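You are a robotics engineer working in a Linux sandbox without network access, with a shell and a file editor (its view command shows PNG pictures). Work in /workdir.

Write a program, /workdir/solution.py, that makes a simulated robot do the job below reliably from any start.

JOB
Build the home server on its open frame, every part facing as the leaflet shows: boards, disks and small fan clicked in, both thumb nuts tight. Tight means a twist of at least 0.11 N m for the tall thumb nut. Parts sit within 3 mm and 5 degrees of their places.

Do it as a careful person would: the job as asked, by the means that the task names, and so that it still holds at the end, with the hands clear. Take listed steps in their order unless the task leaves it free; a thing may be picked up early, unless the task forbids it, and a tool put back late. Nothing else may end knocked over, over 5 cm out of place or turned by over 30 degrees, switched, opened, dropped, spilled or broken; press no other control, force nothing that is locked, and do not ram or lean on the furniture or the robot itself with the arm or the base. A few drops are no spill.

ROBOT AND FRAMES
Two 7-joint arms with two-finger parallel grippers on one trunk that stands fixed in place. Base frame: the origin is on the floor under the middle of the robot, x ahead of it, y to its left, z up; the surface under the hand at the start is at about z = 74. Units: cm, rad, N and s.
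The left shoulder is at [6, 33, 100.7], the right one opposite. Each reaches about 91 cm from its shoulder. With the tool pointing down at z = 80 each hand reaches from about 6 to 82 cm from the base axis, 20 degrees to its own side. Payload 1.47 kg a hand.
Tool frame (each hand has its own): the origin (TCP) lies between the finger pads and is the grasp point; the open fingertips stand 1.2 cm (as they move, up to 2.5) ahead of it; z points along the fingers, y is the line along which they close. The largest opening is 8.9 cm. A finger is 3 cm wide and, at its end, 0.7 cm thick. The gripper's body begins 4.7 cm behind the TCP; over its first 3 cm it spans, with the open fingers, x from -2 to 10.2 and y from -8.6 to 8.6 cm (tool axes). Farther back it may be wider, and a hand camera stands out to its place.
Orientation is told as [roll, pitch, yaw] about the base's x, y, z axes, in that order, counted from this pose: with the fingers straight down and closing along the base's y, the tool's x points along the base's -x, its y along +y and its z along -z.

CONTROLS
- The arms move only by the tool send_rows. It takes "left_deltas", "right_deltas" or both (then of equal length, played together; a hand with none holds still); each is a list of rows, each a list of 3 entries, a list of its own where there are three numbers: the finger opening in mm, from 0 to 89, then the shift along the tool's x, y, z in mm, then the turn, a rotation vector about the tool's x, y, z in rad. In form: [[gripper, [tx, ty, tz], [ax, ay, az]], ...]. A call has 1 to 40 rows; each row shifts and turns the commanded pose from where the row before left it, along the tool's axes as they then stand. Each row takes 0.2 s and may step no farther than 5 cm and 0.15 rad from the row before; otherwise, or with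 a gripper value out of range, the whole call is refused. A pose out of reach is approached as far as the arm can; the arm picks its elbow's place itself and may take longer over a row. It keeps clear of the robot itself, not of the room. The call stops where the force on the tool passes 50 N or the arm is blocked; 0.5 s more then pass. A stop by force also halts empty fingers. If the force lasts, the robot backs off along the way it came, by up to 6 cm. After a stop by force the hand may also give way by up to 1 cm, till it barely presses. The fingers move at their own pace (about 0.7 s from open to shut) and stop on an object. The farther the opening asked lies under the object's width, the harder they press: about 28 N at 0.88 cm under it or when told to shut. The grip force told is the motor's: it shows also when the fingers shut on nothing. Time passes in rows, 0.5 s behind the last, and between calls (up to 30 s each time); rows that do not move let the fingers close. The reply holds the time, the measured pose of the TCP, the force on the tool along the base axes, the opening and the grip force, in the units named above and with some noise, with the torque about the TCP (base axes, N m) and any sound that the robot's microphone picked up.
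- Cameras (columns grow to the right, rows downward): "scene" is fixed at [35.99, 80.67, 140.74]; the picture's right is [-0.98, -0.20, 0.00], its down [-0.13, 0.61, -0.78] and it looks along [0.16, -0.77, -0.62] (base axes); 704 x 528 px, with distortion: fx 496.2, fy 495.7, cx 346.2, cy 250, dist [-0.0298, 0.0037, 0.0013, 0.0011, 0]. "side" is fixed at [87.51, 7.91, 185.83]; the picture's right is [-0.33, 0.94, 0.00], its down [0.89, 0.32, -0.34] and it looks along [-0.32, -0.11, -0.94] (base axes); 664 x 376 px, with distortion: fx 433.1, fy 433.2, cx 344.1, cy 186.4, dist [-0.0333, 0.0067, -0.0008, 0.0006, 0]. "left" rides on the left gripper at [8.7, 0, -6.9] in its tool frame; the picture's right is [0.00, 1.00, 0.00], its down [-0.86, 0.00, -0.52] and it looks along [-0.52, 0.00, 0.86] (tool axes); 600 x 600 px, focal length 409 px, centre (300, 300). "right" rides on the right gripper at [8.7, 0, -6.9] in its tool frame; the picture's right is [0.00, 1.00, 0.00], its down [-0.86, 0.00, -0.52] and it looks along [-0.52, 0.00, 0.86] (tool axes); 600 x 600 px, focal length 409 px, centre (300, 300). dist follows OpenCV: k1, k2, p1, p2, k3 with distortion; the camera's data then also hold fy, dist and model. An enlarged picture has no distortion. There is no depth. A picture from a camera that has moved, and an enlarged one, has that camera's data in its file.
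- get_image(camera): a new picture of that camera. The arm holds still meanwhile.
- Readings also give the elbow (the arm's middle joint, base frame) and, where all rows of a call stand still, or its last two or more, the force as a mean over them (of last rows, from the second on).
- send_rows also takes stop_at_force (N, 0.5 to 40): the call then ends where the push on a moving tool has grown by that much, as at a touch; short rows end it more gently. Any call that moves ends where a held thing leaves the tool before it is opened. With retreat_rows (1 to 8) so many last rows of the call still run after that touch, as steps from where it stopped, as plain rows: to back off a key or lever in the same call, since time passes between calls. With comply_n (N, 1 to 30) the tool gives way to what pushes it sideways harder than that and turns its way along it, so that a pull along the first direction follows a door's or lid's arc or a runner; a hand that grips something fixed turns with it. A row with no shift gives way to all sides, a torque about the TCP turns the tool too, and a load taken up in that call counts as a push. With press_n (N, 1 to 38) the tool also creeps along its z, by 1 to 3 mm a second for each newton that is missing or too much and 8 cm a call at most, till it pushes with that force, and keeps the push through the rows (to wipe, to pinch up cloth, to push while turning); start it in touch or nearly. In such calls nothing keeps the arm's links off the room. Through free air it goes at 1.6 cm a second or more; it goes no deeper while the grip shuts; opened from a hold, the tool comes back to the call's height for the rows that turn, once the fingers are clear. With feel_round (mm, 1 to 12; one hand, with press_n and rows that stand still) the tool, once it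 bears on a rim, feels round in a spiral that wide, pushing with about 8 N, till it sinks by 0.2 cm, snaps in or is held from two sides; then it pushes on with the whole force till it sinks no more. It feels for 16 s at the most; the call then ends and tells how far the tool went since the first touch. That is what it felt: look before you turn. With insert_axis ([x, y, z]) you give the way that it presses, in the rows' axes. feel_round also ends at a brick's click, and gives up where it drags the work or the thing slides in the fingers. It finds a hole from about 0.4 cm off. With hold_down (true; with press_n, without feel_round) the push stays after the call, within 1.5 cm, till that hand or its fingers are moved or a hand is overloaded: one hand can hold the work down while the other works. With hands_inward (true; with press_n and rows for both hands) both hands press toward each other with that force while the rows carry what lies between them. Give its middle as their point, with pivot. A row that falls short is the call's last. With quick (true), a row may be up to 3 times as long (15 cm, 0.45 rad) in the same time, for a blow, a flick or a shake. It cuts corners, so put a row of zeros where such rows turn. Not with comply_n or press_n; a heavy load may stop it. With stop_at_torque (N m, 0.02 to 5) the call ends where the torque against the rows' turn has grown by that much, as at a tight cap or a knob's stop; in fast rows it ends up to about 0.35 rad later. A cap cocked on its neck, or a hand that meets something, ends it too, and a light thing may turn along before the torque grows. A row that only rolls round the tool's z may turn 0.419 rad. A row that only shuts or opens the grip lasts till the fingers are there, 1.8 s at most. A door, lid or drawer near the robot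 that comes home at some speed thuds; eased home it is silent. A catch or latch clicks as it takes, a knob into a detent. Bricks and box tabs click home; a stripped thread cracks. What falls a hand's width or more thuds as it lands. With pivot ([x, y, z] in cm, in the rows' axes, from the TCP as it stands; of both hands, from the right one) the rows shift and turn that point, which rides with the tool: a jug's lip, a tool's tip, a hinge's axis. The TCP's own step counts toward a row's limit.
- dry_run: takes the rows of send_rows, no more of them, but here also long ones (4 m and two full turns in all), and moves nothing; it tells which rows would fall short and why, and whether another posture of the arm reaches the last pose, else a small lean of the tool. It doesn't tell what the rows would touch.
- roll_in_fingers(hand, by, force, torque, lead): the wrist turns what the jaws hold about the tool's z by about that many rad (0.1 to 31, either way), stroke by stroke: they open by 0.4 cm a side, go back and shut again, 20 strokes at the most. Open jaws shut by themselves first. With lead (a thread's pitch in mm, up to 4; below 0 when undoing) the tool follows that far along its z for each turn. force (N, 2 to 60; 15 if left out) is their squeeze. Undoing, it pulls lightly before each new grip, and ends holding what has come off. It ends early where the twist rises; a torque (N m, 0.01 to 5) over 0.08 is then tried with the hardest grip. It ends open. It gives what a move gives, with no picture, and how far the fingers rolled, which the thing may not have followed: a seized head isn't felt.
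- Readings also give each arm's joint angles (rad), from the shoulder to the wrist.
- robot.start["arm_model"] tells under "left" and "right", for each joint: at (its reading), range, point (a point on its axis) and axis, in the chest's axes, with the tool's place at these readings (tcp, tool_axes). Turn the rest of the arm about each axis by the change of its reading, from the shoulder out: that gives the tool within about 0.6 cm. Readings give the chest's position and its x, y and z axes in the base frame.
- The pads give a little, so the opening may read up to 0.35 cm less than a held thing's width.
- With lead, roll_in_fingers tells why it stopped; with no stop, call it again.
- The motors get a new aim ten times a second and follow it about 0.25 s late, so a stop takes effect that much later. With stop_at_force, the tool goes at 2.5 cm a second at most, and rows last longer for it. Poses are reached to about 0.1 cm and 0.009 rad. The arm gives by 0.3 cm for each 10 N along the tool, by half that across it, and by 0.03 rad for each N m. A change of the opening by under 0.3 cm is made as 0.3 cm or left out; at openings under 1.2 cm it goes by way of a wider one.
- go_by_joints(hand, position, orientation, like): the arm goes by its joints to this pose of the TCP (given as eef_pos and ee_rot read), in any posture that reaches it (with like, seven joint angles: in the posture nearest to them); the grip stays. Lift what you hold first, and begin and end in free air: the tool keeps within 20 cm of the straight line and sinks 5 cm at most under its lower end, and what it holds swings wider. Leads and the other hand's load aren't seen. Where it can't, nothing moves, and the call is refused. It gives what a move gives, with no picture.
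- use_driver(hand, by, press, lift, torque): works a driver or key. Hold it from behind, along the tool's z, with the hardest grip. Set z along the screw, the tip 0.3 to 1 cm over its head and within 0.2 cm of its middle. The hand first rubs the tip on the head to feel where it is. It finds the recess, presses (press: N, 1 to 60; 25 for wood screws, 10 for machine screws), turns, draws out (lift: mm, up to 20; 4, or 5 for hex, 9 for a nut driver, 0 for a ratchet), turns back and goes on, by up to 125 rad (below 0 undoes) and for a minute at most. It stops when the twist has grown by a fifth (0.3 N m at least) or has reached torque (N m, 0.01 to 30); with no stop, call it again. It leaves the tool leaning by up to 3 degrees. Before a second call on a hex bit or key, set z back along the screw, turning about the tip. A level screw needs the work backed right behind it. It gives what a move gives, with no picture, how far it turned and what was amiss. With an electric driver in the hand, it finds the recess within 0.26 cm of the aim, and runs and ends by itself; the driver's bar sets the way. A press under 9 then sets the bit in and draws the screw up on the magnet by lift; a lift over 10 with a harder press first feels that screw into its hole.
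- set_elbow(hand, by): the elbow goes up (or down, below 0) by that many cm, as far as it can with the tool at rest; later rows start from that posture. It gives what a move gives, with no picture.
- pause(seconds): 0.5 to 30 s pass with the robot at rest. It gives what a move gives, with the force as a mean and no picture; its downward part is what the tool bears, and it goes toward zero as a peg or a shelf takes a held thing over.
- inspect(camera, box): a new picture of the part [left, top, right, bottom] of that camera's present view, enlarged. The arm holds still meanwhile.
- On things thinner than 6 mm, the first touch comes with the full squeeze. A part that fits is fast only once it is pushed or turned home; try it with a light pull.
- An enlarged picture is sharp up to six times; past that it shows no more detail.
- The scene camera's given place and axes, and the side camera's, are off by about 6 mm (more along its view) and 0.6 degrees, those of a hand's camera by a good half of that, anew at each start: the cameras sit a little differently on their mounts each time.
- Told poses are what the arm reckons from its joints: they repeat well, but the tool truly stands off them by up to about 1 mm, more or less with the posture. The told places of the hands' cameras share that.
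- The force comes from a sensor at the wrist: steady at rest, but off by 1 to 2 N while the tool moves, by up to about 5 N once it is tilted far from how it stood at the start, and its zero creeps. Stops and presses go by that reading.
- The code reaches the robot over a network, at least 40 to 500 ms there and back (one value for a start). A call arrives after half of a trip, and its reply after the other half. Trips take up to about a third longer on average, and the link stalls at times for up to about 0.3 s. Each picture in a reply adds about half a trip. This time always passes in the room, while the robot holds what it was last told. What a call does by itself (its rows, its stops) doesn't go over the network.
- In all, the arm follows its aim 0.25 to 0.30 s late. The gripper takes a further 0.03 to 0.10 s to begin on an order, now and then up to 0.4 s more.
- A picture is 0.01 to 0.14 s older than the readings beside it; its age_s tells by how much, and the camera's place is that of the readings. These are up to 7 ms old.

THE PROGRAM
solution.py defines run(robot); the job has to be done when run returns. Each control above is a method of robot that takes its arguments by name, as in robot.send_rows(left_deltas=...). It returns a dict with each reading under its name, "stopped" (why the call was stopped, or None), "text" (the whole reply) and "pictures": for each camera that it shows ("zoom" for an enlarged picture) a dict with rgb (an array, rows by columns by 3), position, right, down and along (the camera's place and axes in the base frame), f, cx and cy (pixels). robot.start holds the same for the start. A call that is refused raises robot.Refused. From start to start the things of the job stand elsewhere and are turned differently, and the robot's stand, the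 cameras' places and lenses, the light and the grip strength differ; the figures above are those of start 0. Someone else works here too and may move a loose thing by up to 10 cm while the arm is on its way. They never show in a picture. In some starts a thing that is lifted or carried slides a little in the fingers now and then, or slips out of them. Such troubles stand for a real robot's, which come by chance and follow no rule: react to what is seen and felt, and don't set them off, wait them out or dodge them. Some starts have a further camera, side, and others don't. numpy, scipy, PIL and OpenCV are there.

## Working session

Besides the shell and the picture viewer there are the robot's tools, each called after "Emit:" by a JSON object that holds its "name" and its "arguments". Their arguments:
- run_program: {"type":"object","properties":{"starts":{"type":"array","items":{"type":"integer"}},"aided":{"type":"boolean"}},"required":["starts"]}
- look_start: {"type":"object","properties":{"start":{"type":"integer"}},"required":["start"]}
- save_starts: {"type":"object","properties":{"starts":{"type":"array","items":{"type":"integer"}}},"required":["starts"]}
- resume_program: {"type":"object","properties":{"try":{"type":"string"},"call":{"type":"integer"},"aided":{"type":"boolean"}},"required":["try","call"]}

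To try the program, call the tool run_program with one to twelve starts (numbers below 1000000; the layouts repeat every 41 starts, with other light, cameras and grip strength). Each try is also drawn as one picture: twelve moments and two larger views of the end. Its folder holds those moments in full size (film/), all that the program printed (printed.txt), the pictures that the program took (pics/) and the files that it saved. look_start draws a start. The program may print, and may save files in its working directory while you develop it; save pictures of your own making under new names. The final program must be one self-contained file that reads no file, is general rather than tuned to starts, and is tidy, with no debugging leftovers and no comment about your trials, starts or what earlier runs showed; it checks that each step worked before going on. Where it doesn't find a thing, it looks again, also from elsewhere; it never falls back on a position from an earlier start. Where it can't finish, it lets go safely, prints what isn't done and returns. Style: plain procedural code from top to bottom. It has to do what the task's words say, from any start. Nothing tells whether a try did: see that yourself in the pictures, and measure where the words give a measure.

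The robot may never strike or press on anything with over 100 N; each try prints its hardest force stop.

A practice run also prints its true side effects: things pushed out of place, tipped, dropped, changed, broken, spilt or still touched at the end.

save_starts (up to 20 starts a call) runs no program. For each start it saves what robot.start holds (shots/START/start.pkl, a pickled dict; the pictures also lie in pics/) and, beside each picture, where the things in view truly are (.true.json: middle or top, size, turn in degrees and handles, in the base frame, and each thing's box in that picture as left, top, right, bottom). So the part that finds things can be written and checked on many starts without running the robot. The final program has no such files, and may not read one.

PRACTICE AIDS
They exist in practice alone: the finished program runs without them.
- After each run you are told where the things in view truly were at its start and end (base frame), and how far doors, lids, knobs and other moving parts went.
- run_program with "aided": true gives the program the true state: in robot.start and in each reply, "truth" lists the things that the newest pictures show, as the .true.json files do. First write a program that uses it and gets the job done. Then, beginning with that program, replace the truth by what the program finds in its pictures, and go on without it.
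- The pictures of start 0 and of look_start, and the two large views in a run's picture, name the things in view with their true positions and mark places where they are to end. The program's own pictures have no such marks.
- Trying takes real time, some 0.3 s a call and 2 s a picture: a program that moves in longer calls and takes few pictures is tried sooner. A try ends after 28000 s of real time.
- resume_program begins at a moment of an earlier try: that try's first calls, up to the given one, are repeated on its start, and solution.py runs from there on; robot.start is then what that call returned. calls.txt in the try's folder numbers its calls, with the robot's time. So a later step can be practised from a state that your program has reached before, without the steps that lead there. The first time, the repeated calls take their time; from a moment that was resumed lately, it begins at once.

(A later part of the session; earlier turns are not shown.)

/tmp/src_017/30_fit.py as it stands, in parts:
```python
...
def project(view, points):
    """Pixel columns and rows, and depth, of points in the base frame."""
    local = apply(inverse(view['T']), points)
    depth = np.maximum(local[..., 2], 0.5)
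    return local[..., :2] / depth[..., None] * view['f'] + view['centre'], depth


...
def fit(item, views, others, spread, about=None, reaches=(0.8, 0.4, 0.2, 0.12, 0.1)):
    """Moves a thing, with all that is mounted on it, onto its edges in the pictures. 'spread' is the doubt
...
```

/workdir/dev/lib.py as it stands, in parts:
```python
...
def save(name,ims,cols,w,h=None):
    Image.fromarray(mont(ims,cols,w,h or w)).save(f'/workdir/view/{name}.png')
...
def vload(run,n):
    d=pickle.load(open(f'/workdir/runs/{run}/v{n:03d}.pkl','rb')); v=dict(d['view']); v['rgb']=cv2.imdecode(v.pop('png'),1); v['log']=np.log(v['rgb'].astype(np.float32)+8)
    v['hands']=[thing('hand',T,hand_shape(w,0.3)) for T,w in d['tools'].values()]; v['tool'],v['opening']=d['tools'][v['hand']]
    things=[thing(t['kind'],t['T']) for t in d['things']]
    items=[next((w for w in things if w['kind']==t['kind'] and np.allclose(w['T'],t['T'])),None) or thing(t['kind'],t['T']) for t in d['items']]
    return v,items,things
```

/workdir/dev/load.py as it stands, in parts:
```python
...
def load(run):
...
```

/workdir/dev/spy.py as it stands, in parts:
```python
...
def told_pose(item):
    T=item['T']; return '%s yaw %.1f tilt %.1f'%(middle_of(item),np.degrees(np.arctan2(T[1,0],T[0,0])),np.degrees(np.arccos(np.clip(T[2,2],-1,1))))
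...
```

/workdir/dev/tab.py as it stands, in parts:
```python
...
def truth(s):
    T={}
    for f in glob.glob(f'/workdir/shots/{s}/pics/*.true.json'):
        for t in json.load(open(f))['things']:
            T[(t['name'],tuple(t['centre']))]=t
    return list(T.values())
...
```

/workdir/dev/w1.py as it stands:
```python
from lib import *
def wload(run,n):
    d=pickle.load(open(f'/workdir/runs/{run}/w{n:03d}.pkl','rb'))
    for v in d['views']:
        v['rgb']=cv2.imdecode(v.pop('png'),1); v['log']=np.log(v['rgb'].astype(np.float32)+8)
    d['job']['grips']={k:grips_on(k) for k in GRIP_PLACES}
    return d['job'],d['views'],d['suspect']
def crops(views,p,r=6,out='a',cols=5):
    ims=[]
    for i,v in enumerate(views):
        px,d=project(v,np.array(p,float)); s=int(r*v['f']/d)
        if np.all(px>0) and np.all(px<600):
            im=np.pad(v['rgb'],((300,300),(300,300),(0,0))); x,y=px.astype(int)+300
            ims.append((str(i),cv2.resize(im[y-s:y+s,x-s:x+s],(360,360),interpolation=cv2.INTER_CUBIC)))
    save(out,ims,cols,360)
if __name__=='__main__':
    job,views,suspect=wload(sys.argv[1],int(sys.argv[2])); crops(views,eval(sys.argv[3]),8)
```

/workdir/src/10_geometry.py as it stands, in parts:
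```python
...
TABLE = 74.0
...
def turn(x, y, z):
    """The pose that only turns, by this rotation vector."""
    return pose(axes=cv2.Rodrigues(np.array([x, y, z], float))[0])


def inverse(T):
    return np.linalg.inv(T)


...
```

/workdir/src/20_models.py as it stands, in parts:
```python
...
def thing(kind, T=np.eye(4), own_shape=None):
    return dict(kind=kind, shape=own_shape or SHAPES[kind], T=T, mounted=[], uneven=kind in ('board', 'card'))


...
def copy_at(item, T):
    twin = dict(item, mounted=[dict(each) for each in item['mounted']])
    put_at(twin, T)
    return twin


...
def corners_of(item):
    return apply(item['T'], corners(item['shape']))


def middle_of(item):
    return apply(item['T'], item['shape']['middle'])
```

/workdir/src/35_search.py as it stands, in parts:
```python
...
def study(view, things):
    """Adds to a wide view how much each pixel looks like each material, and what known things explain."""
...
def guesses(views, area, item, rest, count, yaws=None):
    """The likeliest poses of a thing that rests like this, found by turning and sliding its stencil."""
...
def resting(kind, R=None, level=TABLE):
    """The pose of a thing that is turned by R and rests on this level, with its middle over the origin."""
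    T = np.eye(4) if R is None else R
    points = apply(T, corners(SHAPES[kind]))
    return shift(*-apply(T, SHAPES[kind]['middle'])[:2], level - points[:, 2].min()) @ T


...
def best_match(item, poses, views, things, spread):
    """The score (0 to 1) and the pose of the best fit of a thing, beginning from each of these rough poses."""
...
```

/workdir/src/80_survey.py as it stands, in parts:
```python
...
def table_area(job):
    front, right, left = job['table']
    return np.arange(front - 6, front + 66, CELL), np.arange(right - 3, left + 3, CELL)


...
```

```bash
cd /workdir && awk '$1>=84 && $1<=226' runs/018_start0/log.txt | grep -v "found \(frame\|board\|holder\|memory\|disk\|power\|large\|cooler\|small\|card\|nut\)" | cut -c1-260; ls runs/018_start0 | grep -v "^[cv][0-9]" | tr '\n' ' ' | cut -c1-900
```

```text
84 193 CHECKPOINT
84 193 plan processor 1.6 ('left', array([ 0.,  0., -1.]), array([0.  , 0.  , 2.68]), 3.9, array([60.78,  2.04, 76.22]), array([ 0., -0.,  1.]))
88 198 see processor 0.92 117 1 [44.46 24.91 75.36] yaw -72.9 tilt 0.1 moved (0.01 -0.01 0.00 | -0.1 0.1 0.3)
93 209 grip processor 3.9 3.99
94 209 in hand processor 67 (0.02 -0.00 -0.01 | 0.0 -0.2 -0.0) 3.99
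94 209    two 1.0 1.0 67 (-0.05 -0.00 0.05 | 0.0 -0.6 -0.0)
98 217 DROP seat processor [60.81  2.08 79.96]
100 221 TROUBLE processor the processor slipped out of the fingers
136 290    TRUE ([60.7, 2.0, 76.5], -96.0, 0)
136 290    strange 82.3 -5.1
136 290    strange 81.4 -2.4
136 290    strange 29.5 34.2
136 290    strange 80.8 3.0
136 290    strange 81.4 0.3
136 290    level 0.53 askew 0.53 [0.39 0.39 0.51 0.53 0.51 0.51 0.39 0.39]
136 290 found processor 0.51 [80.58 33.17 74.36] yaw -90.7 tilt 0.0 False
136 290 plan processor 4.7 ('left', array([ 0.  ,  0.26, -0.97]), array([ 0.  , -0.1 ,  3.01]), 3.9, array([60.79,  2.01, 76.22]), array([-0., -0.,  1.]))
139 326 see processor 0.48 120 5 [81.11 33.14 74.36] yaw -71.2 tilt 0.1 moved (0.54 -0.03 0.00 | -0.0 0.1 19.5)
144 336 grip processor 3.9 2.42
144 336 TROUBLE processor the fingers did not shut properly on the processor
182 417    TRUE ([60.7, 2.0, 76.5], -96.0, 0)
182 417    strange 83.2 -4.8
182 417    strange 83.5 -2.1
182 417    strange 82.3 3.0
182 417    strange 31.9 31.5
182 417    strange 31.6 37.8
182 417    level 0.52 askew 0.57 [0.37 0.37 0.51 0.52 0.52 0.53 0.37 0.37]
182 417 found processor 0.52 [85.86 33.73 74.36] yaw -95.7 tilt 0.0 False
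182 417 plan processor 10.2 ('left', array([ 0.  ,  0.5 , -0.87]), array([ 0.  , -0.27,  3.16]), 3.9, array([60.79,  1.98, 76.22]), array([-0., -0.,  1.]))
185 450 see processor 0.4 120 5 [85.85 33.1  74.36] yaw -88.3 tilt 0.0 moved (-0.01 -0.63 0.00 | -0.0 -0.0 7.5)
185 450 TROUBLE processor the processor is not where it was
219 516    TRUE ([60.7, 2.0, 76.5], -96.0, 0)
219 516    strange 82.6 -4.5
219 516    strange 82.3 -1.8
219 516    strange 81.4 3.6
219 516    strange 82.6 0.9
219 516    strange 29.8 31.8
219 516    level 0.55 askew 0.59 [0.37 0.37 0.54 0.54 0.53 0.55 0.37 0.37]
219 516 found processor 0.54 [85.94 33.72 74.36] yaw -6.9 tilt 0.0 False
219 516 plan processor 9.5 ('left', array([ 0.5 ,  0.  , -0.87]), array([-0.27,  0.  ,  3.16]), 3.9, array([60.8 ,  1.97, 76.22]), array([-0., -0.,  1.]))
222 548 see processor 0.55 120 5 [87.35 33.16 74.36] yaw 2.4 tilt 0.0 moved (1.40 -0.56 0.00 | 0.0 -0.0 9.3)
224 553 TROUBLE processor the fingers touched something on their way to the processor
224 553 FAILED processor
224 553 CHECKPOINT
224 553 plan memory 0.1 ('right', array([ 0., -0., -1.]), array([ 0.  , -1.2 ,  4.47]), 0.7, array([59.19, -3.39, 75.86]), array([-0., -0.,  1.]))
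calls.log calls.txt film film.png log.txt pics printed.txt s052_see_board.jpg s056_hold_board.jpg s059_seat_board.jpg s060_side_board.jpg s062_seat_board.jpg s063_side_board.jpg s088_see_processor.jpg s094_hold_processor.jpg s139_see_processor.jpg s185_see_processor.jpg s222_see_processor.jpg s229_see_memory.jpg s235_hold_memory.jpg s240_seat_memory.jpg s241_side_memory.jpg s243_seat_memory.jpg s244_side_memory.jpg s268_see_memory.jpg s273_hold_memory.jpg s278_seat_memory.jpg s279_side_memory.jpg s281_seat_memory.jpg s282_side_memory.jpg s301_see_card.jpg s306_hold_card.jpg s322_see_card.jpg s326_hold_card.jpg s333_seat_card.jpg s334_side_card.jpg s336_seat_card.jpg s337_side_card.jpg s359_see_disk.jpg s364_hold_disk.jpg s405_see_disk.jpg s409_hold_disk.jpg s414_seat_disk.jpg s415_side_disk.jpg s417_seat_disk.jpg s418_side_disk.jpg s426_see_disk.jpg s432_hold_disk.jpg s473_see_disk.jpg s
```

```bash
cd /workdir && cat > /tmp/a.py <<'E'
import sys; sys.path.insert(0,'/workdir/dev')
from w1 import *
job,views,s=wload('018_start0',136)
ims=[]
for p in ([60.7,2,76.8],[80.6,33.2,74.4]):
  n=0
  for i,v in enumerate(views):
    px,d=project(v,np.array(p,float)); r=int(7*v['f']/d)
    if np.all(px>0) and np.all(px<600) and n<5:
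        im=np.pad(v['rgb'],((300,300),(300,300),(0,0))); x,y=px.astype(int)+300; n+=1
        ims.append((str(i),cv2.resize(im[y-r:y+r,x-r:x+r],(300,300),interpolation=cv2.INTER_CUBIC)))
save('a',ims,5,300)
print(s['T'], [ (t['kind'],middle_of(t).round(1)) for t in job['things']])
E
python3 /tmp/a.py
```

```text
[[-0.111  0.994 -0.001 60.839]
 [-0.994 -0.111 -0.     2.073]
 [-0.     0.001  1.    79.596]
 [ 0.     0.     0.     1.   ]] [('frame', array([60.1, -3.7, 75.7])), ('holder', array([ 44.9, -33.7,  75.2])), ('memory', array([ 44.7, -25.3,  76.3])), ('memory', array([ 44.8, -29.5,  76.3])), ('disk', array([ 45. , -42.1,  78.1])), ('disk', array([ 45. , -37.9,  78.1])), ('power supply', array([ 78.6, -30.7,  78.1])), ('large fan', array([ 59.1, -41.3,  78. ])), ('large fan', array([ 55.7, -30.6,  78. ])), ('cooler', array([46. , 41.1, 75.8])), ('small fan', array([35. , 34.8, 74.7])), ('card', array([ 54.7, -55.9,  74.7])), ('nut', array([42.7,  2.2, 74.8])), ('nut', array([80.4, -1.1, 74.8])), ('board', array([58.5,  1.5, 77.3]))]
```

View /workdir/view/a.png

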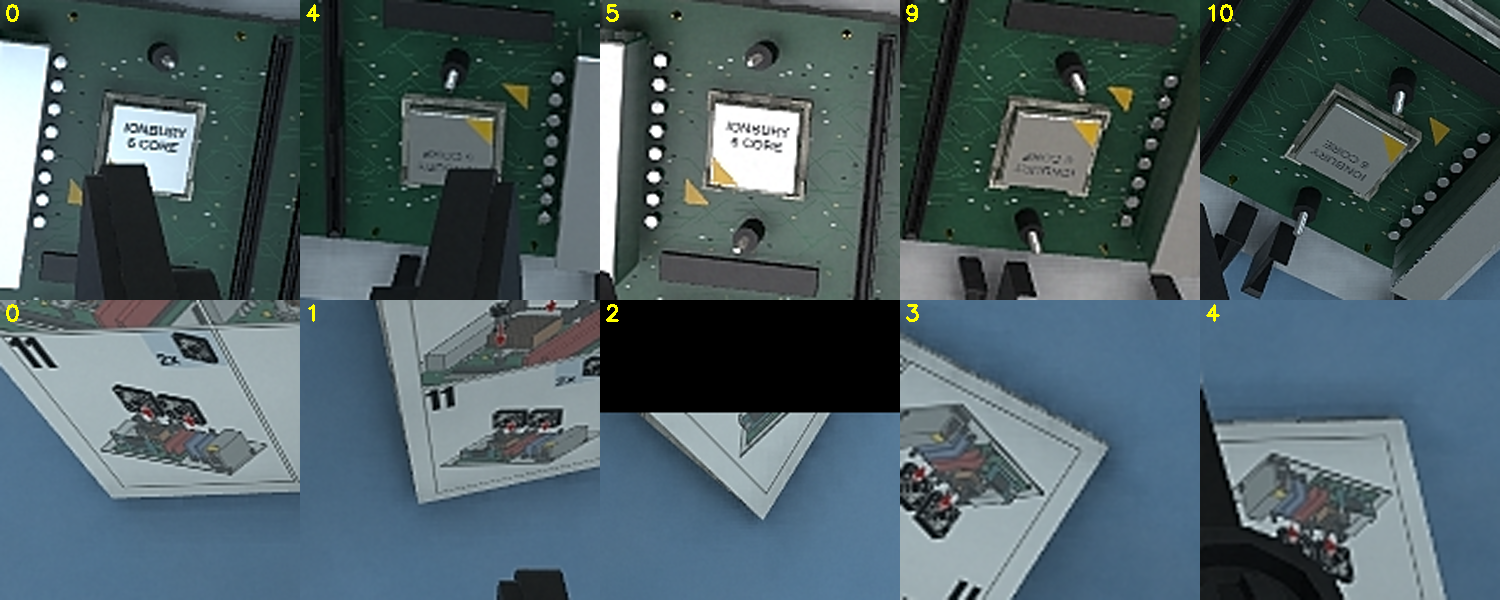

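```bash
cd /workdir && cat > /tmp/a.py <<'E'
import sys; sys.path.insert(0,'/workdir/dev')
from w1 import *
import os
for d in sorted(glob.glob('runs/01[4-8]_start*')):
    cs=sorted(glob.glob(d+'/c[0-9]*.pkl'))
    if not cs: continue
    job=pickle.load(open(cs[0],'rb'))
    s=int(d.split('start')[1])
    L=[t for t in job['things'] if t['kind']=='leaflet']
    tr=[(t['centre'],t['yaw'],t.get('size')) for t in truth(s) if 'leaf' in t['name'] or 'instr' in t['name'].lower()]
    print(d[5:],[(middle_of(t).round(1),round(np.degrees(np.arctan2(t['T'][1,0],t['T'][0,0])))) for t in L],tr, np.round(job['table']))
print([t['name'] for t in truth(0)])
E
python3 /tmp/a.py
```

```text
014_start0 [(array([87.3, 14.2, 87.3]), -88)] [] [ 31. -70.  59.]
014_start10 [(array([94.8, 21.5, 87. ]), -96)] [] [ 41. -60.  70.]
014_start13 [(array([94.8, 18.5, 87.4]), -93)] [] [ 41. -65.  65.]
014_start16 [(array([95.3, 15.6, 87.3]), -82)] [] [ 41. -65.  65.]
014_start2 [(array([89.3, 22.2, 86.4]), -88)] [] [ 41. -70.  59.]
014_start20 [(array([84.1, 28.3, 87. ]), -89)] [] [ 31. -65.  65.]
014_start26 [(array([90.3, 39.1, 87.3]), -86)] [] [ 36. -55.  75.]
014_start3 [(array([76.7, 39.3, 87.2]), -91)] [] [ 26. -55.  75.]
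014_start4 [(array([97.3, 40.9, 87.3]), -91)] [] [ 41. -50.  79.]
014_start5 [(array([79. , 33.5, 87.7]), -95)] [] [ 26. -60.  70.]
014_start7 [(array([81.5, 27.4, 87.8]), -97)] [] [ 26. -59.  70.]
014_start8 [(array([84.3, 27.5, 87.1]), -91)] [] [ 31. -50.  80.]
017_start10 [(array([94.9, 21.6, 86.9]), -96)] [] [ 41. -60.  69.]
017_start12 [(array([83.4, 33.1, 87. ]), -92)] [] [ 31. -55.  74.]
017_start13 [(array([94.9, 18.6, 87.2]), -93)] [] [ 41. -65.  65.]
017_start16 [(array([95.1, 15.5, 87.4]), -82)] [] [ 41. -65.  65.]
017_start18 [(array([95.6, 24.2, 87.5]), -92)] [] [ 41. -60.  70.]
017_start20 [(array([84.1, 28.3, 87. ]), -89)] [] [ 31. -65.  65.]
017_start23 [(array([93.8, 29.6, 87. ]), -87)] [] [ 36. -60.  70.]
017_start3 [(array([76.7, 39.3, 87.3]), -91)] [] [ 27. -55.  75.]
017_start4 [(array([97.3, 40.9, 87.3]), -91)] [] [ 41. -50.  79.]
017_start5 [(array([79. , 33.5, 87.8]), -95)] [] [ 26. -60.  70.]
017_start7 [(array([81.5, 27.4, 87.8]), -97)] [] [ 26. -59.  70.]
017_start8 [(array([84.3, 27.5, 87.1]), -91)] [] [ 31. -50.  80.]
018_start0 [] [] [ 31. -70.  59.]
018_start1 [(array([86.1, 42.3, 87.1]), -93)] [] [ 36. -55.  74.]
018_start11 [(array([76.4, 45.5, 87.6]), -93)] [] [ 26. -50.  80.]
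018_start14 [(array([95.9, 21.7, 87.2]), -82)] [] [ 41. -55.  75.]
018_start15 [(array([84.4, 39.6, 87.1]), -95)] [] [ 31. -55.  74.]
018_start17 [] [] [ 31. -69.  60.]
018_start19 [(array([86.5, 36.5, 87.6]), -91)] [] [ 36. -55.  75.]
018_start2 [(array([89.3, 22.2, 86.5]), -88)] [] [ 41. -70.  59.]
018_start21 [(array([79.1, 29.6, 87.9]), -96)] [] [ 26. -60.  70.]
018_start22 [(array([80.5, 43.2, 88. ]), -89)] [] [ 31. -50.  80.]
018_start6 [(array([85.7, 35.7, 86.9]), -85)] [] [ 31. -55.  75.]
018_start9 [(array([91.6, 23.7, 88. ]), -93)] [] [ 36. -60.  70.]
['open computer frame', 'processor', 'copper cooler', 'large case fan', 'large case fan', 'power supply', 'motherboard', 'small orange fan', 'tall thumb nut', 'tall thumb nut', 'red memory stick', 'blue disk', 'red memory stick', 'blue disk', 'network card', 'slotted parts holder']
```

```bash
cd /workdir && ls runs/018_start0/w* runs/018_start17/w* | head -30 | tr '\n' ' '; cat > /tmp/a.py <<'E'
import sys; sys.path.insert(0,'/workdir/dev')
from w1 import *
import os
def test(run):
    n=int(sorted(glob.glob(f'runs/{run}/w[0-9]*.pkl'))[0][-7:-4])
    job,views,s=wload(run,n)
    for v in views: v['T']=v['T']@inverse(job[v['hand']]['mount'])
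    job['things']=[job['frame']]
    for v in views: study(v,job['things'])
    (rows, columns), foot, spread = table_area(job), thing('leaflet foot'), [2, 2, 0.4, 0.02, 0.02, 0.15]
    rough = guesses(views, (rows[90:], columns[60:-60]), foot, resting('leaflet foot', turn(-0.53, 0, 0), TABLE + 0.5), 3, np.arange(-126, -50, 4))
    print(run,[(round(float(a),2),told_pose(copy_at(foot,T))) for a,T in rough])
    sc,T=best_match(foot, [T for _, T in rough], views, job['things'], spread)
    leaflet = thing('leaflet', T)
    print('  ',round(sc,2),told_pose(copy_at(foot,T)),fit(leaflet, views, job['things'], spread, reaches=(2.0, 1.2, 0.7)),told_pose(leaflet),corners_of(copy_at(foot,T))[:,2].min())
    return views,leaflet,job
for r in ('018_start0','018_start17','018_start2','018_start22'):
    views,leaflet,job=test(r)
E
python3 /tmp/a.py
```

```text
runs/018_start0/w050.pkl runs/018_start0/w136.pkl runs/018_start0/w182.pkl runs/018_start0/w219.pkl runs/018_start0/w403.pkl runs/018_start0/w471.pkl runs/018_start0/w545.pkl runs/018_start17/w044.pkl runs/018_start17/w132.pkl runs/018_start17/w261.pkl runs/018_start17/w466.pkl runs/018_start17/w555.pkl runs/018_start17/w665.pkl runs/018_start17/w773.pkl 018_start0 [(0.8, '[81.4   14.1   78.243] yaw -90.0 tilt 30.4'), (0.78, '[81.4   12.    78.243] yaw -86.0 tilt 30.4'), (0.78, '[81.4   16.2   78.243] yaw -90.0 tilt 30.4')]
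   0.74 [81.902 14.045 78.168] yaw -88.3 tilt 30.4 0.4798206278026906 [87.239 14.179 87.311] yaw -88.2 tilt 30.5 74.38287870599295
018_start17 [(0.81, '[80.2   15.3   78.243] yaw -82.0 tilt 30.4'), (0.79, '[80.5   13.2   78.243] yaw -82.0 tilt 30.4'), (0.78, '[79.9   17.4   78.243] yaw -82.0 tilt 30.4')]
   0.69 [80.31  15.395 78.138] yaw -80.4 tilt 29.5 0.4830508474576271 [85.143 16.086 87.099] yaw -80.4 tilt 28.0 74.05575713817592
018_start2 [(0.81, '[83.5   21.9   78.243] yaw -90.0 tilt 30.4'), (0.78, '[83.5   19.8   78.243] yaw -90.0 tilt 30.4'), (0.76, '[83.5   17.7   78.243] yaw -90.0 tilt 30.4')]
   0.69 [83.85  22.086 77.233] yaw -88.4 tilt 31.0 0.7916666666666666 [89.278 22.179 86.508] yaw -88.2 tilt 30.7 73.36898681329716
018_start22 [(0.8, '[75.1   43.2   78.243] yaw -90.0 tilt 30.4'), (0.78, '[75.1   41.1   78.243] yaw -90.0 tilt 30.4'), (0.76, '[75.1   39.    78.243] yaw -90.0 tilt 30.4')]
   0.73 [75.172 42.899 78.79 ] yaw -88.8 tilt 31.1 0.6965174129353234 [80.485 43.161 87.964] yaw -89.0 tilt 30.2 74.92719879729832
```

```bash
cd /workdir && for s in 6 14 15; do grep "large fan" runs/018_start$s/log.txt | grep -v "found\|plan" | cut -c1-170 | tail -14; echo; done; ls runs/018_start14/film
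```

```text
1015 2584 in hand large fan 63 (-0.00 -0.00 0.00 | 0.0 -0.0 0.0) 2.49
1021 2600 SEATED large fan 1.0 76 (0.00 0.00 -0.04 | -0.0 -0.1 0.1)
1023 2607 see large fan 1.0 120 1 [ 55.53 -23.24  78.  ] yaw 107.2 tilt 0.0 moved (0.07 0.01 -0.00 | 0.0 -0.0 -0.2)
1026 2615 grip large fan 2.5 2.49
1027 2615 in hand large fan 68 (-0.00 -0.02 -0.01 | 0.2 -0.1 -0.1) 2.49
1030 2622 DROP swing large fan [67.41  3.37 88.55]
1032 2626 TROUBLE large fan the large fan slipped out of the fingers
1070 2734 see large fan 0.95 74 1 [67.37 -4.1  78.8 ] yaw 100.0 tilt 0.1 moved (0.00 0.02 0.00 | -0.1 -0.0 -0.0)
1075 2745 grip large fan 2.5 2.53
1076 2745 in hand large fan 38 (-0.04 -0.01 -0.01 | 0.2 -0.1 -0.2) 2.53
1080 2751 in hand large fan 41 (-0.01 -0.00 -0.00 | 0.0 -0.0 -0.0) 2.53
1083 2755 in hand large fan 29 (0.00 0.00 0.00 | -0.0 0.0 0.0) 2.49
1092 2773 SEATED large fan 0.96 53 (-0.02 -0.01 -0.01 | -0.2 0.3 0.1)
1092 2773 RECOVERED large fan

862 1854 DROP swing large fan [52.92  5.9  88.54]
864 1858 TROUBLE large fan the large fan slipped out of the fingers
907 1961 see large fan 0.85 96 1 [51.76  9.28 76.14] yaw 33.1 tilt 90.0 moved (-0.11 -0.04 0.03 | 0.0 0.0 0.1)
910 1968 grip large fan 8.0 8.0
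911 1968 in hand large fan 57 (0.00 0.00 -0.01 | 0.0 0.1 -0.2) 8.0
916 1980 in hand large fan 41 (-0.03 0.01 -0.00 | 0.0 0.1 -0.2) 8.0
918 1984 down large fan (0.00 0.04 0.09 | -0.1 -0.0 0.2) [2.8 0.1 0.8]
925 2001 see large fan 1.0 120 1 [44.82  4.74 78.  ] yaw -90.4 tilt 0.1 moved (0.02 -0.10 0.00 | 0.1 -0.0 -0.6)
928 2007 grip large fan 8.0 8.0
929 2007 in hand large fan 75 (-0.05 0.01 -0.01 | -0.1 0.0 0.1) 8.0
935 2016 in hand large fan 53 (0.11 -0.08 0.02 | 0.1 -0.6 0.1) 8.0
938 2020 in hand large fan 57 (-0.01 0.01 0.00 | -0.0 -0.0 -0.1) 8.0
944 2048 SEATED large fan 0.74 81 (0.01 -0.01 0.07 | 0.0 -0.3 0.7)
944 2048 RECOVERED large fan

922 2313 DROP swing large fan [ 50.46 -20.26  88.9 ]
924 2317 TROUBLE large fan the large fan slipped out of the fingers
965 2428 see large fan 0.84 69 1 [ 42.04 -14.16  76.49] yaw 87.5 tilt 89.8 moved (-0.00 0.01 0.01 | 0.1 0.1 -0.1)
969 2437 grip large fan 8.0 8.01
970 2437 in hand large fan 37 (0.06 -0.02 0.01 | -0.1 0.2 0.4) 8.01
975 2448 in hand large fan 29 (-0.02 0.00 -0.00 | -0.0 0.0 0.2) 8.01
977 2454 down large fan (0.06 0.01 0.01 | 0.1 0.1 -0.2) [0.  0.5 0.9]
985 2470 see large fan 1.0 99 1 [39.54 -0.3  78.  ] yaw -90.0 tilt 0.1 moved (0.08 -0.00 0.00 | -0.0 -0.1 0.2)
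988 2478 grip large fan 2.5 2.48
989 2478 in hand large fan 61 (-0.01 0.03 -0.00 | -0.2 -0.1 0.0) 2.48
995 2489 in hand large fan 72 (-0.00 0.00 -0.01 | -0.1 -0.0 -0.0) 2.48
998 2494 in hand large fan 62 (-0.00 0.00 -0.00 | -0.0 -0.0 -0.0) 2.48
1003 2510 SEATED large fan 1.0 76 (0.00 0.01 -0.01 | -0.1 0.0 0.0)
1003 2510 RECOVERED large fan

00_0s.png
01_40s.png
02_124s.png
03_179s.png
04_256s.png
05_436s.png
06_601s.png
07_1006s.png
08_1234s.png
09_1450s.png
10_1814s.png
11_2052s.png
```

```bash
cd /workdir && ls runs/018_start14/*large* runs/018_start15/*large* | tr '\n' ' '; cat > /tmp/a.py <<'E'
import sys; sys.path.insert(0,'/workdir/dev')
from w1 import *
ims=[]
for run in ('018_start14','018_start15'):
    n=int(sorted(glob.glob(f'runs/{run}/w[0-9]*.pkl'))[0][-7:-4])
    job,views,s=wload(run,n)
    for f in [t for t in job['loose'] if t['kind']=='large fan']: pass
for f in sorted(glob.glob('runs/018_start14/s*_see_large*')+glob.glob('runs/018_start15/s*_see_large*')+glob.glob('runs/018_start14/s*_side_large*'))[:12]:
    run=f.split('/')[1]; n=int(f.split('/')[2][1:].split('_')[0])
    v,items,things=vload(run,n); ims.append((run[-2:]+' '+str(n),v['rgb']))
save('a',ims,4,400)
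E
python3 /tmp/a.py
```

```text
runs/018_start14/s765_see_large_fan.jpg runs/018_start14/s771_hold_large_fan.jpg runs/018_start14/s812_see_large_fan.jpg runs/018_start14/s816_hold_large_fan.jpg runs/018_start14/s829_see_large_fan.jpg runs/018_start14/s833_hold_large_fan.jpg runs/018_start14/s838_seat_large_fan.jpg runs/018_start14/s839_side_large_fan.jpg runs/018_start14/s841_seat_large_fan.jpg runs/018_start14/s842_side_large_fan.jpg runs/018_start14/s851_in_large_fan.jpg runs/018_start14/s854_see_large_fan.jpg runs/018_start14/s859_hold_large_fan.jpg runs/018_start14/s907_see_large_fan.jpg runs/018_start14/s911_hold_large_fan.jpg runs/018_start14/s925_see_large_fan.jpg runs/018_start14/s929_hold_large_fan.jpg runs/018_start14/s934_seat_large_fan.jpg runs/018_start14/s935_side_large_fan.jpg runs/018_start14/s937_seat_large_fan.jpg runs/018_start14/s938_side_large_fan.jpg runs/018_start14/s944_in_large_fan.jpg runs/018_start15/s1003_in_large_fan.jpg runs/018_start15/s823_see_large_fan.jpg runs/018_start15/s827_hold_large_fan.jpg runs/018_start15/s870_see_large_fan.jpg runs/018_start15/s875_hold_large_fan.jpg runs/018_start15/s915_see_large_fan.jpg runs/018_start15/s919_hold_large_fan.jpg runs/018_start15/s965_see_large_fan.jpg runs/018_start15/s970_hold_large_fan.jpg runs/018_start15/s985_see_large_fan.jpg runs/018_start15/s989_hold_large_fan.jpg runs/018_start15/s994_seat_large_fan.jpg runs/018_start15/s995_side_large_fan.jpg runs/018_start15/s997_seat_large_fan.jpg runs/018_start15/s998_side_large_fan.jpg 
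```

View /workdir/view/a.png

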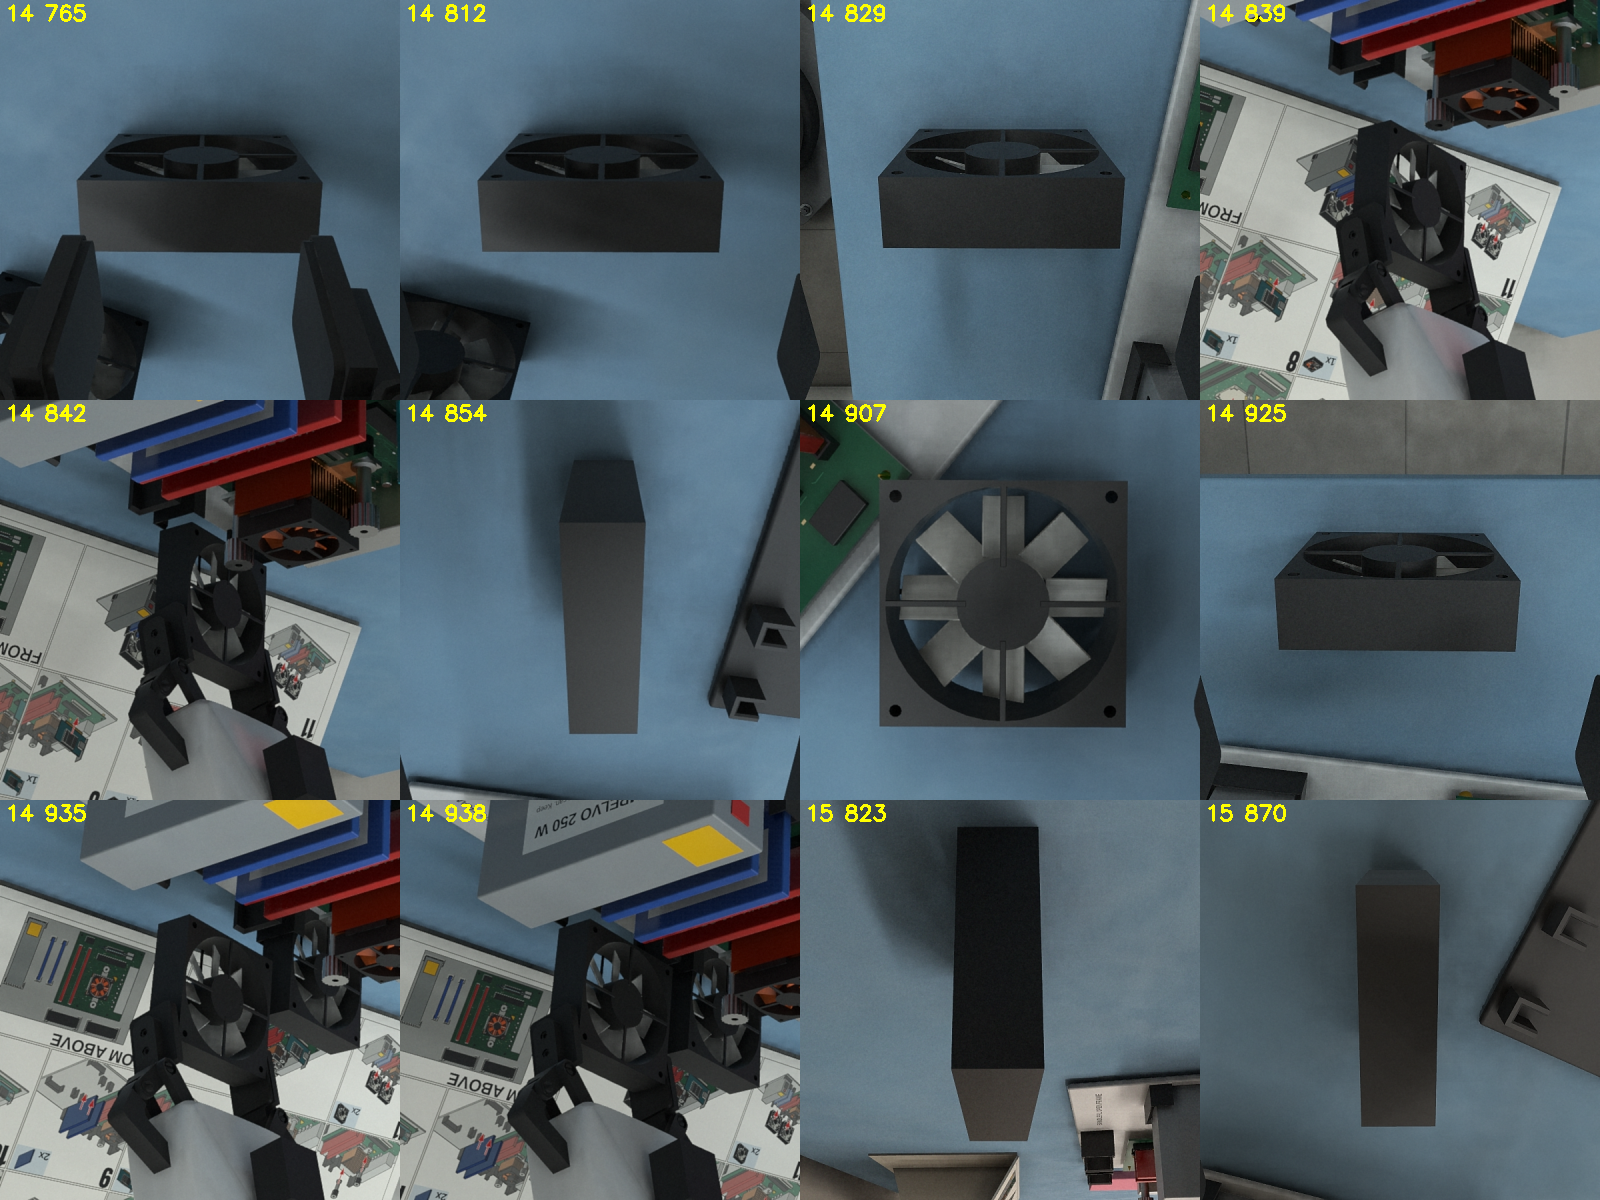

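```bash
cd /workdir && f() { awk -v a=$2 -v b=$3 '$1>=a && $1<=b' runs/018_start$1/log.txt | grep -v "found \(frame\|board\|holder\|memory\|disk\|power\|large\|cooler\|small\|card\|proc\)\|strange\|  two\|side\|server" | cut -c1-200; echo; }; f 9 356 625; f 19 404 600
```

```text
356 670 SEATED cooler 0.87 209 (-0.04 0.02 0.16 | -0.1 -1.2 -0.5)
356 670 CHECKPOINT
356 670 plan nut 6.1 ('left', array([ 0.  , -0.87, -0.5 ]), array([0.  , 2.34, 3.82]), 1.6, array([53.8, 26.1, 74. ]), array([0., 0., 1.]))
359 675 see nut 0.93 84 1 [41.72  3.06 74.82] yaw -29.0 tilt 89.8 moved (-0.10 0.02 -0.01 | -0.2 0.1 0.1)
362 682 grip nut 1.64 1.68
363 682 in hand nut 12 (-0.00 0.00 0.02 | -0.0 0.3 -0.0) 1.68
364 684 TROUBLE nut the nut slipped out of the fingers
402 747    TRUE ([41.9, 3.1, 74.8], -36.0, 89) ([64.1, 27.7, 74.8], 51.0, 89)
402 747 found nut 0.73 [64.28 27.69 74.82] yaw 50.4 tilt 90.0 False
402 747    level 0.70 askew 0.70 [0.55 0.55 0.7  0.7  0.7  0.7  0.55 0.55]
402 747 found nut 0.7 [41.99  3.01 74.82] yaw -34.9 tilt 90.0 False
402 747 plan nut 6.0 ('left', array([ 0.  , -0.87, -0.5 ]), array([0.  , 2.34, 3.82]), 1.6, array([44.2, -5.1, 74. ]), array([0., 0., 1.]))
405 767 see nut 0.92 84 1 [41.88  3.02 74.82] yaw -35.7 tilt 89.8 moved (-0.09 -0.00 -0.01 | -0.2 0.1 -0.8)
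408 774 grip nut 1.64 1.68
409 774 in hand nut 12 (-0.04 0.01 0.02 | -0.0 0.3 -0.0) 1.68
416 785 in hand nut 13 (0.00 0.02 0.02 | -0.0 0.3 -0.0) 1.68
418 790 down nut (-0.00 0.06 0.04 | 0.2 -0.1 0.1) [0.8 0.5 1.8]
420 793 plan nut 0.1 ('left', array([ 0.,  0., -1.]), array([0. , 0. , 5.5]), 1.6, array([57.28, 10.75, 77.54]), array([-0.,  0.,  1.]))
426 802 see nut 0.96 70 1 [44.29 -5.08 76.1 ] yaw -0.1 tilt 0.3 moved (0.10 -0.03 -0.00 | -0.0 -0.2 -0.3)
430 809 grip nut 1.64 1.6
431 809 in hand nut 40 (-0.08 0.02 0.01 | -0.0 -0.2 -0.0) 1.6
434 818 DROP swing nut [55.82  8.26 86.65]
436 822 TROUBLE nut the nut slipped out of the fingers
475 895    TRUE ([57.0, 8.4, 78.0], -123.0, 32) ([64.1, 27.7, 74.8], 51.0, 89)
475 895 found nut 0.7 [64.28 27.64 74.82] yaw 51.5 tilt 90.0 False
475 895    level 0.41 askew 0.33 [0.   0.   0.32 0.32 0.32 0.32 0.   0.  ]
475 895 MISSED nut 0.32 [63.11  1.28 75.62] yaw -116.1 tilt 90.0 False
475 895 TROUBLE nut the nut is not to be seen
508 983    TRUE ([57.0, 8.4, 78.0], -123.0, 32) ([64.1, 27.7, 74.8], 51.0, 89)
508 983 found nut 0.72 [64.27 27.62 74.82] yaw 52.0 tilt 90.0 False
508 983    level 0.29 askew 0.30 [0.29 0.29 0.28 0.28 0.28 0.28 0.29 0.29]
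508 983 MISSED nut 0.29 [ 99.02 -21.1   80.82] yaw -121.0 tilt 90.0 False
508 983 TROUBLE nut the nut is not to be seen
508 983 FAILED nut
508 983 CHECKPOINT
508 983 TROUBLE nut the nut is not to be seen
542 1071    TRUE ([57.0, 8.4, 78.0], -123.0, 32) ([64.1, 27.7, 74.8], 51.0, 89)
542 1071    level 0.37 askew 0.46 [0.35 0.35 0.46 0.46 0.46 0.46 0.35 0.35]
542 1071 found nut 0.46 [57.12  8.39 78.02] yaw -123.6 tilt 31.8 True
542 1071 plan nut 5.8 ('right', array([-0.35,  0.61, -0.71]), array([ 1.14, -1.97,  4.14]), 1.6, array([44.2, -5.1, 74. ]), array([0., 0., 1.]))
546 1108 see nut 1.0 55 1 [57.07  8.45 78.03] yaw -123.6 tilt 31.6 moved (-0.04 0.05 0.01 | -0.0 -0.2 0.1)
549 1114 grip nut 1.64 1.64
550 1114 in hand nut 0 (0.00 0.00 0.00 | 0.0 0.0 -0.0) 1.64
557 1127 in hand nut 5 (0.00 0.00 0.00 | -0.0 -0.0 -0.0) 1.6
558 1129 down nut (-0.00 -0.01 0.75 | -0.0 -0.0 -0.1) [ 0.  -1.6  2.9]
560 1133 plan nut 0.1 ('left', array([ 0.,  0., -1.]), array([0. , 0. , 5.5]), 1.6, array([65.89, 10.73, 77.54]), array([-0.,  0.,  1.]))
566 1148 see nut 1.0 68 1 [43.91 -4.61 76.1 ] yaw -0.0 tilt 0.2 moved (-0.28 0.50 -0.00 | 0.0 -0.2 0.1)
570 1155 grip nut 1.64 1.6
571 1155 in hand nut 41 (-0.09 0.04 0.01 | -0.1 -0.2 -0.0) 1.6
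572 1159 DROP lift nut [44.02 -4.58 83.07]
574 1162 TROUBLE nut the nut slipped out of the fingers
611 1228    TRUE ([43.8, -4.6, 76.1], -18.0, 0) ([64.1, 27.7, 74.8], 51.0, 89)
611 1228    level 0.68 askew 0.69 [0.52 0.52 0.69 0.69 0.69 0.69 0.52 0.52]
611 1228 found nut 0.69 [43.85 -4.6  76.1 ] yaw -0.0 tilt 0.0 False
611 1228 plan nut 0.1 ('left', array([ 0.,  0., -1.]), array([0. , 0. , 5.5]), 1.6, array([65.84, 10.82, 77.54]), array([-0.,  0.,  1.]))
615 1254 see nut 0.99 70 1 [43.92 -4.63 76.1 ] yaw 0.0 tilt 0.2 moved (0.07 -0.03 -0.00 | 0.0 -0.2 0.0)
618 1261 grip nut 1.64 1.68
619 1261 in hand nut 41 (-0.08 0.03 0.01 | -0.0 -0.2 -0.0) 1.68
621 1266 TROUBLE nut the nut slipped out of the fingers

404 808 SEATED cooler 0.82 156 (0.08 0.05 0.10 | 2.4 0.5 0.2)
404 808 RECOVERED cooler
404 808 CHECKPOINT
404 808 plan nut 27.1 ('right', array([ 0.  , -0.87,  0.5 ]), array([0.  , 2.34, 3.18]), 1.6, array([44.5 , -5.4 , 74.82]), array([0., 1., 0.]))
407 817 see nut 0.93 115 1 [77.15  3.29 74.82] yaw 109.3 tilt 90.0 moved (-0.04 0.08 -0.00 | -0.0 0.0 -0.6)
412 826 grip nut 1.64 1.69
413 826 in hand nut 60 (-0.02 -0.02 -0.03 | -0.0 -0.2 0.1) 1.69
420 837 in hand nut 60 (0.01 0.01 -0.02 | -0.0 -0.1 -0.0) 1.69
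422 842 down nut (0.06 0.00 -0.04 | -0.1 -0.1 0.3) [1.5 0.6 0.7]
424 845 plan nut 8.3 ('right', array([ 0.  , -0.87, -0.5 ]), array([0.  , 2.34, 3.82]), 1.6, array([44.5, -7.5, 74. ]), array([0., 0., 1.]))
430 852 see nut 0.98 84 1 [44.61 -7.6  74.82] yaw 0.1 tilt 89.7 moved (0.05 -0.10 -0.01 | -0.2 0.0 -0.2)
434 860 grip nut 1.64 1.69
435 860 in hand nut 12 (0.01 -0.01 0.01 | 0.0 0.3 0.0) 1.69
438 866 DROP swing nut [34.48 -9.98 87.09]
440 870 TROUBLE nut the nut slipped out of the fingers
476 925    TRUE ([75.5, 27.8, 74.8], -7.0, 89) ([10.4, 32.1, 0.8], -161.0, 88)
476 925 found nut 0.72 [75.62 27.7  74.82] yaw -6.8 tilt 90.0 False
476 925    level 0.32 askew 0.39 [0. 0. 0. 0. 0. 0. 0. 0.]
476 925 MISSED nut 0.0 [34.46 -9.94 87.09] yaw 11.9 tilt 78.3 True
476 925 TROUBLE nut the nut is not to be seen
511 1013    TRUE ([75.5, 27.8, 74.8], -7.0, 89) ([10.4, 32.1, 0.8], -161.0, 88)
511 1013 found nut 0.72 [75.62 27.7  74.82] yaw -6.6 tilt 90.0 False
511 1013    level 0.36 askew 0.40 [0.4  0.4  0.36 0.36 0.36 0.36 0.4  0.4 ]
511 1013 found nut 0.4 [35.25  1.34 76.1 ] yaw -0.0 tilt 180.0 False
511 1013 plan nut 0.0 ('right', array([0., 0., 1.]), array([0. , 0. , 1.5]), 1.6, array([44.5, -7.5, 78.2]), array([ 0.,  0., -1.]))
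514 1047 see nut 0.47 83 5 [35.27  2.81 76.1 ] yaw -0.0 tilt 179.9 moved (0.02 1.46 0.00 | 0.1 0.0 0.0)
517 1054 grip nut 1.64 0.0
517 1054 TROUBLE nut the fingers did not shut properly on the nut
556 1118    TRUE ([75.5, 27.8, 74.8], -7.0, 89) ([10.4, 32.1, 0.8], -161.0, 88)
556 1118 found nut 0.65 [75.54 27.71 74.82] yaw -4.5 tilt 90.0 False
556 1118    level 0.34 askew 0.30 [0.28 0.28 0.34 0.34 0.34 0.34 0.28 0.28]
556 1118 MISSED nut 0.34 [35.29  2.73 76.1 ] yaw 0.0 tilt 179.9 False
556 1118 TROUBLE nut the nut is not to be seen
556 1118 FAILED nut
556 1118 CHECKPOINT
556 1118 TROUBLE nut the nut is not to be seen
591 1207    TRUE ([75.5, 27.8, 74.8], -7.0, 89) ([10.4, 32.1, 0.8], -161.0, 88)
591 1207    level 0.48 askew 0.48 [0.5  0.5  0.47 0.47 0.47 0.47 0.5  0.5 ]
591 1207 found nut 0.5 [92.56 15.94 74.82] yaw -157.3 tilt 90.0 False
591 1207 plan nut inf
591 1207 TROUBLE nut there is no way to take hold of the nut
```

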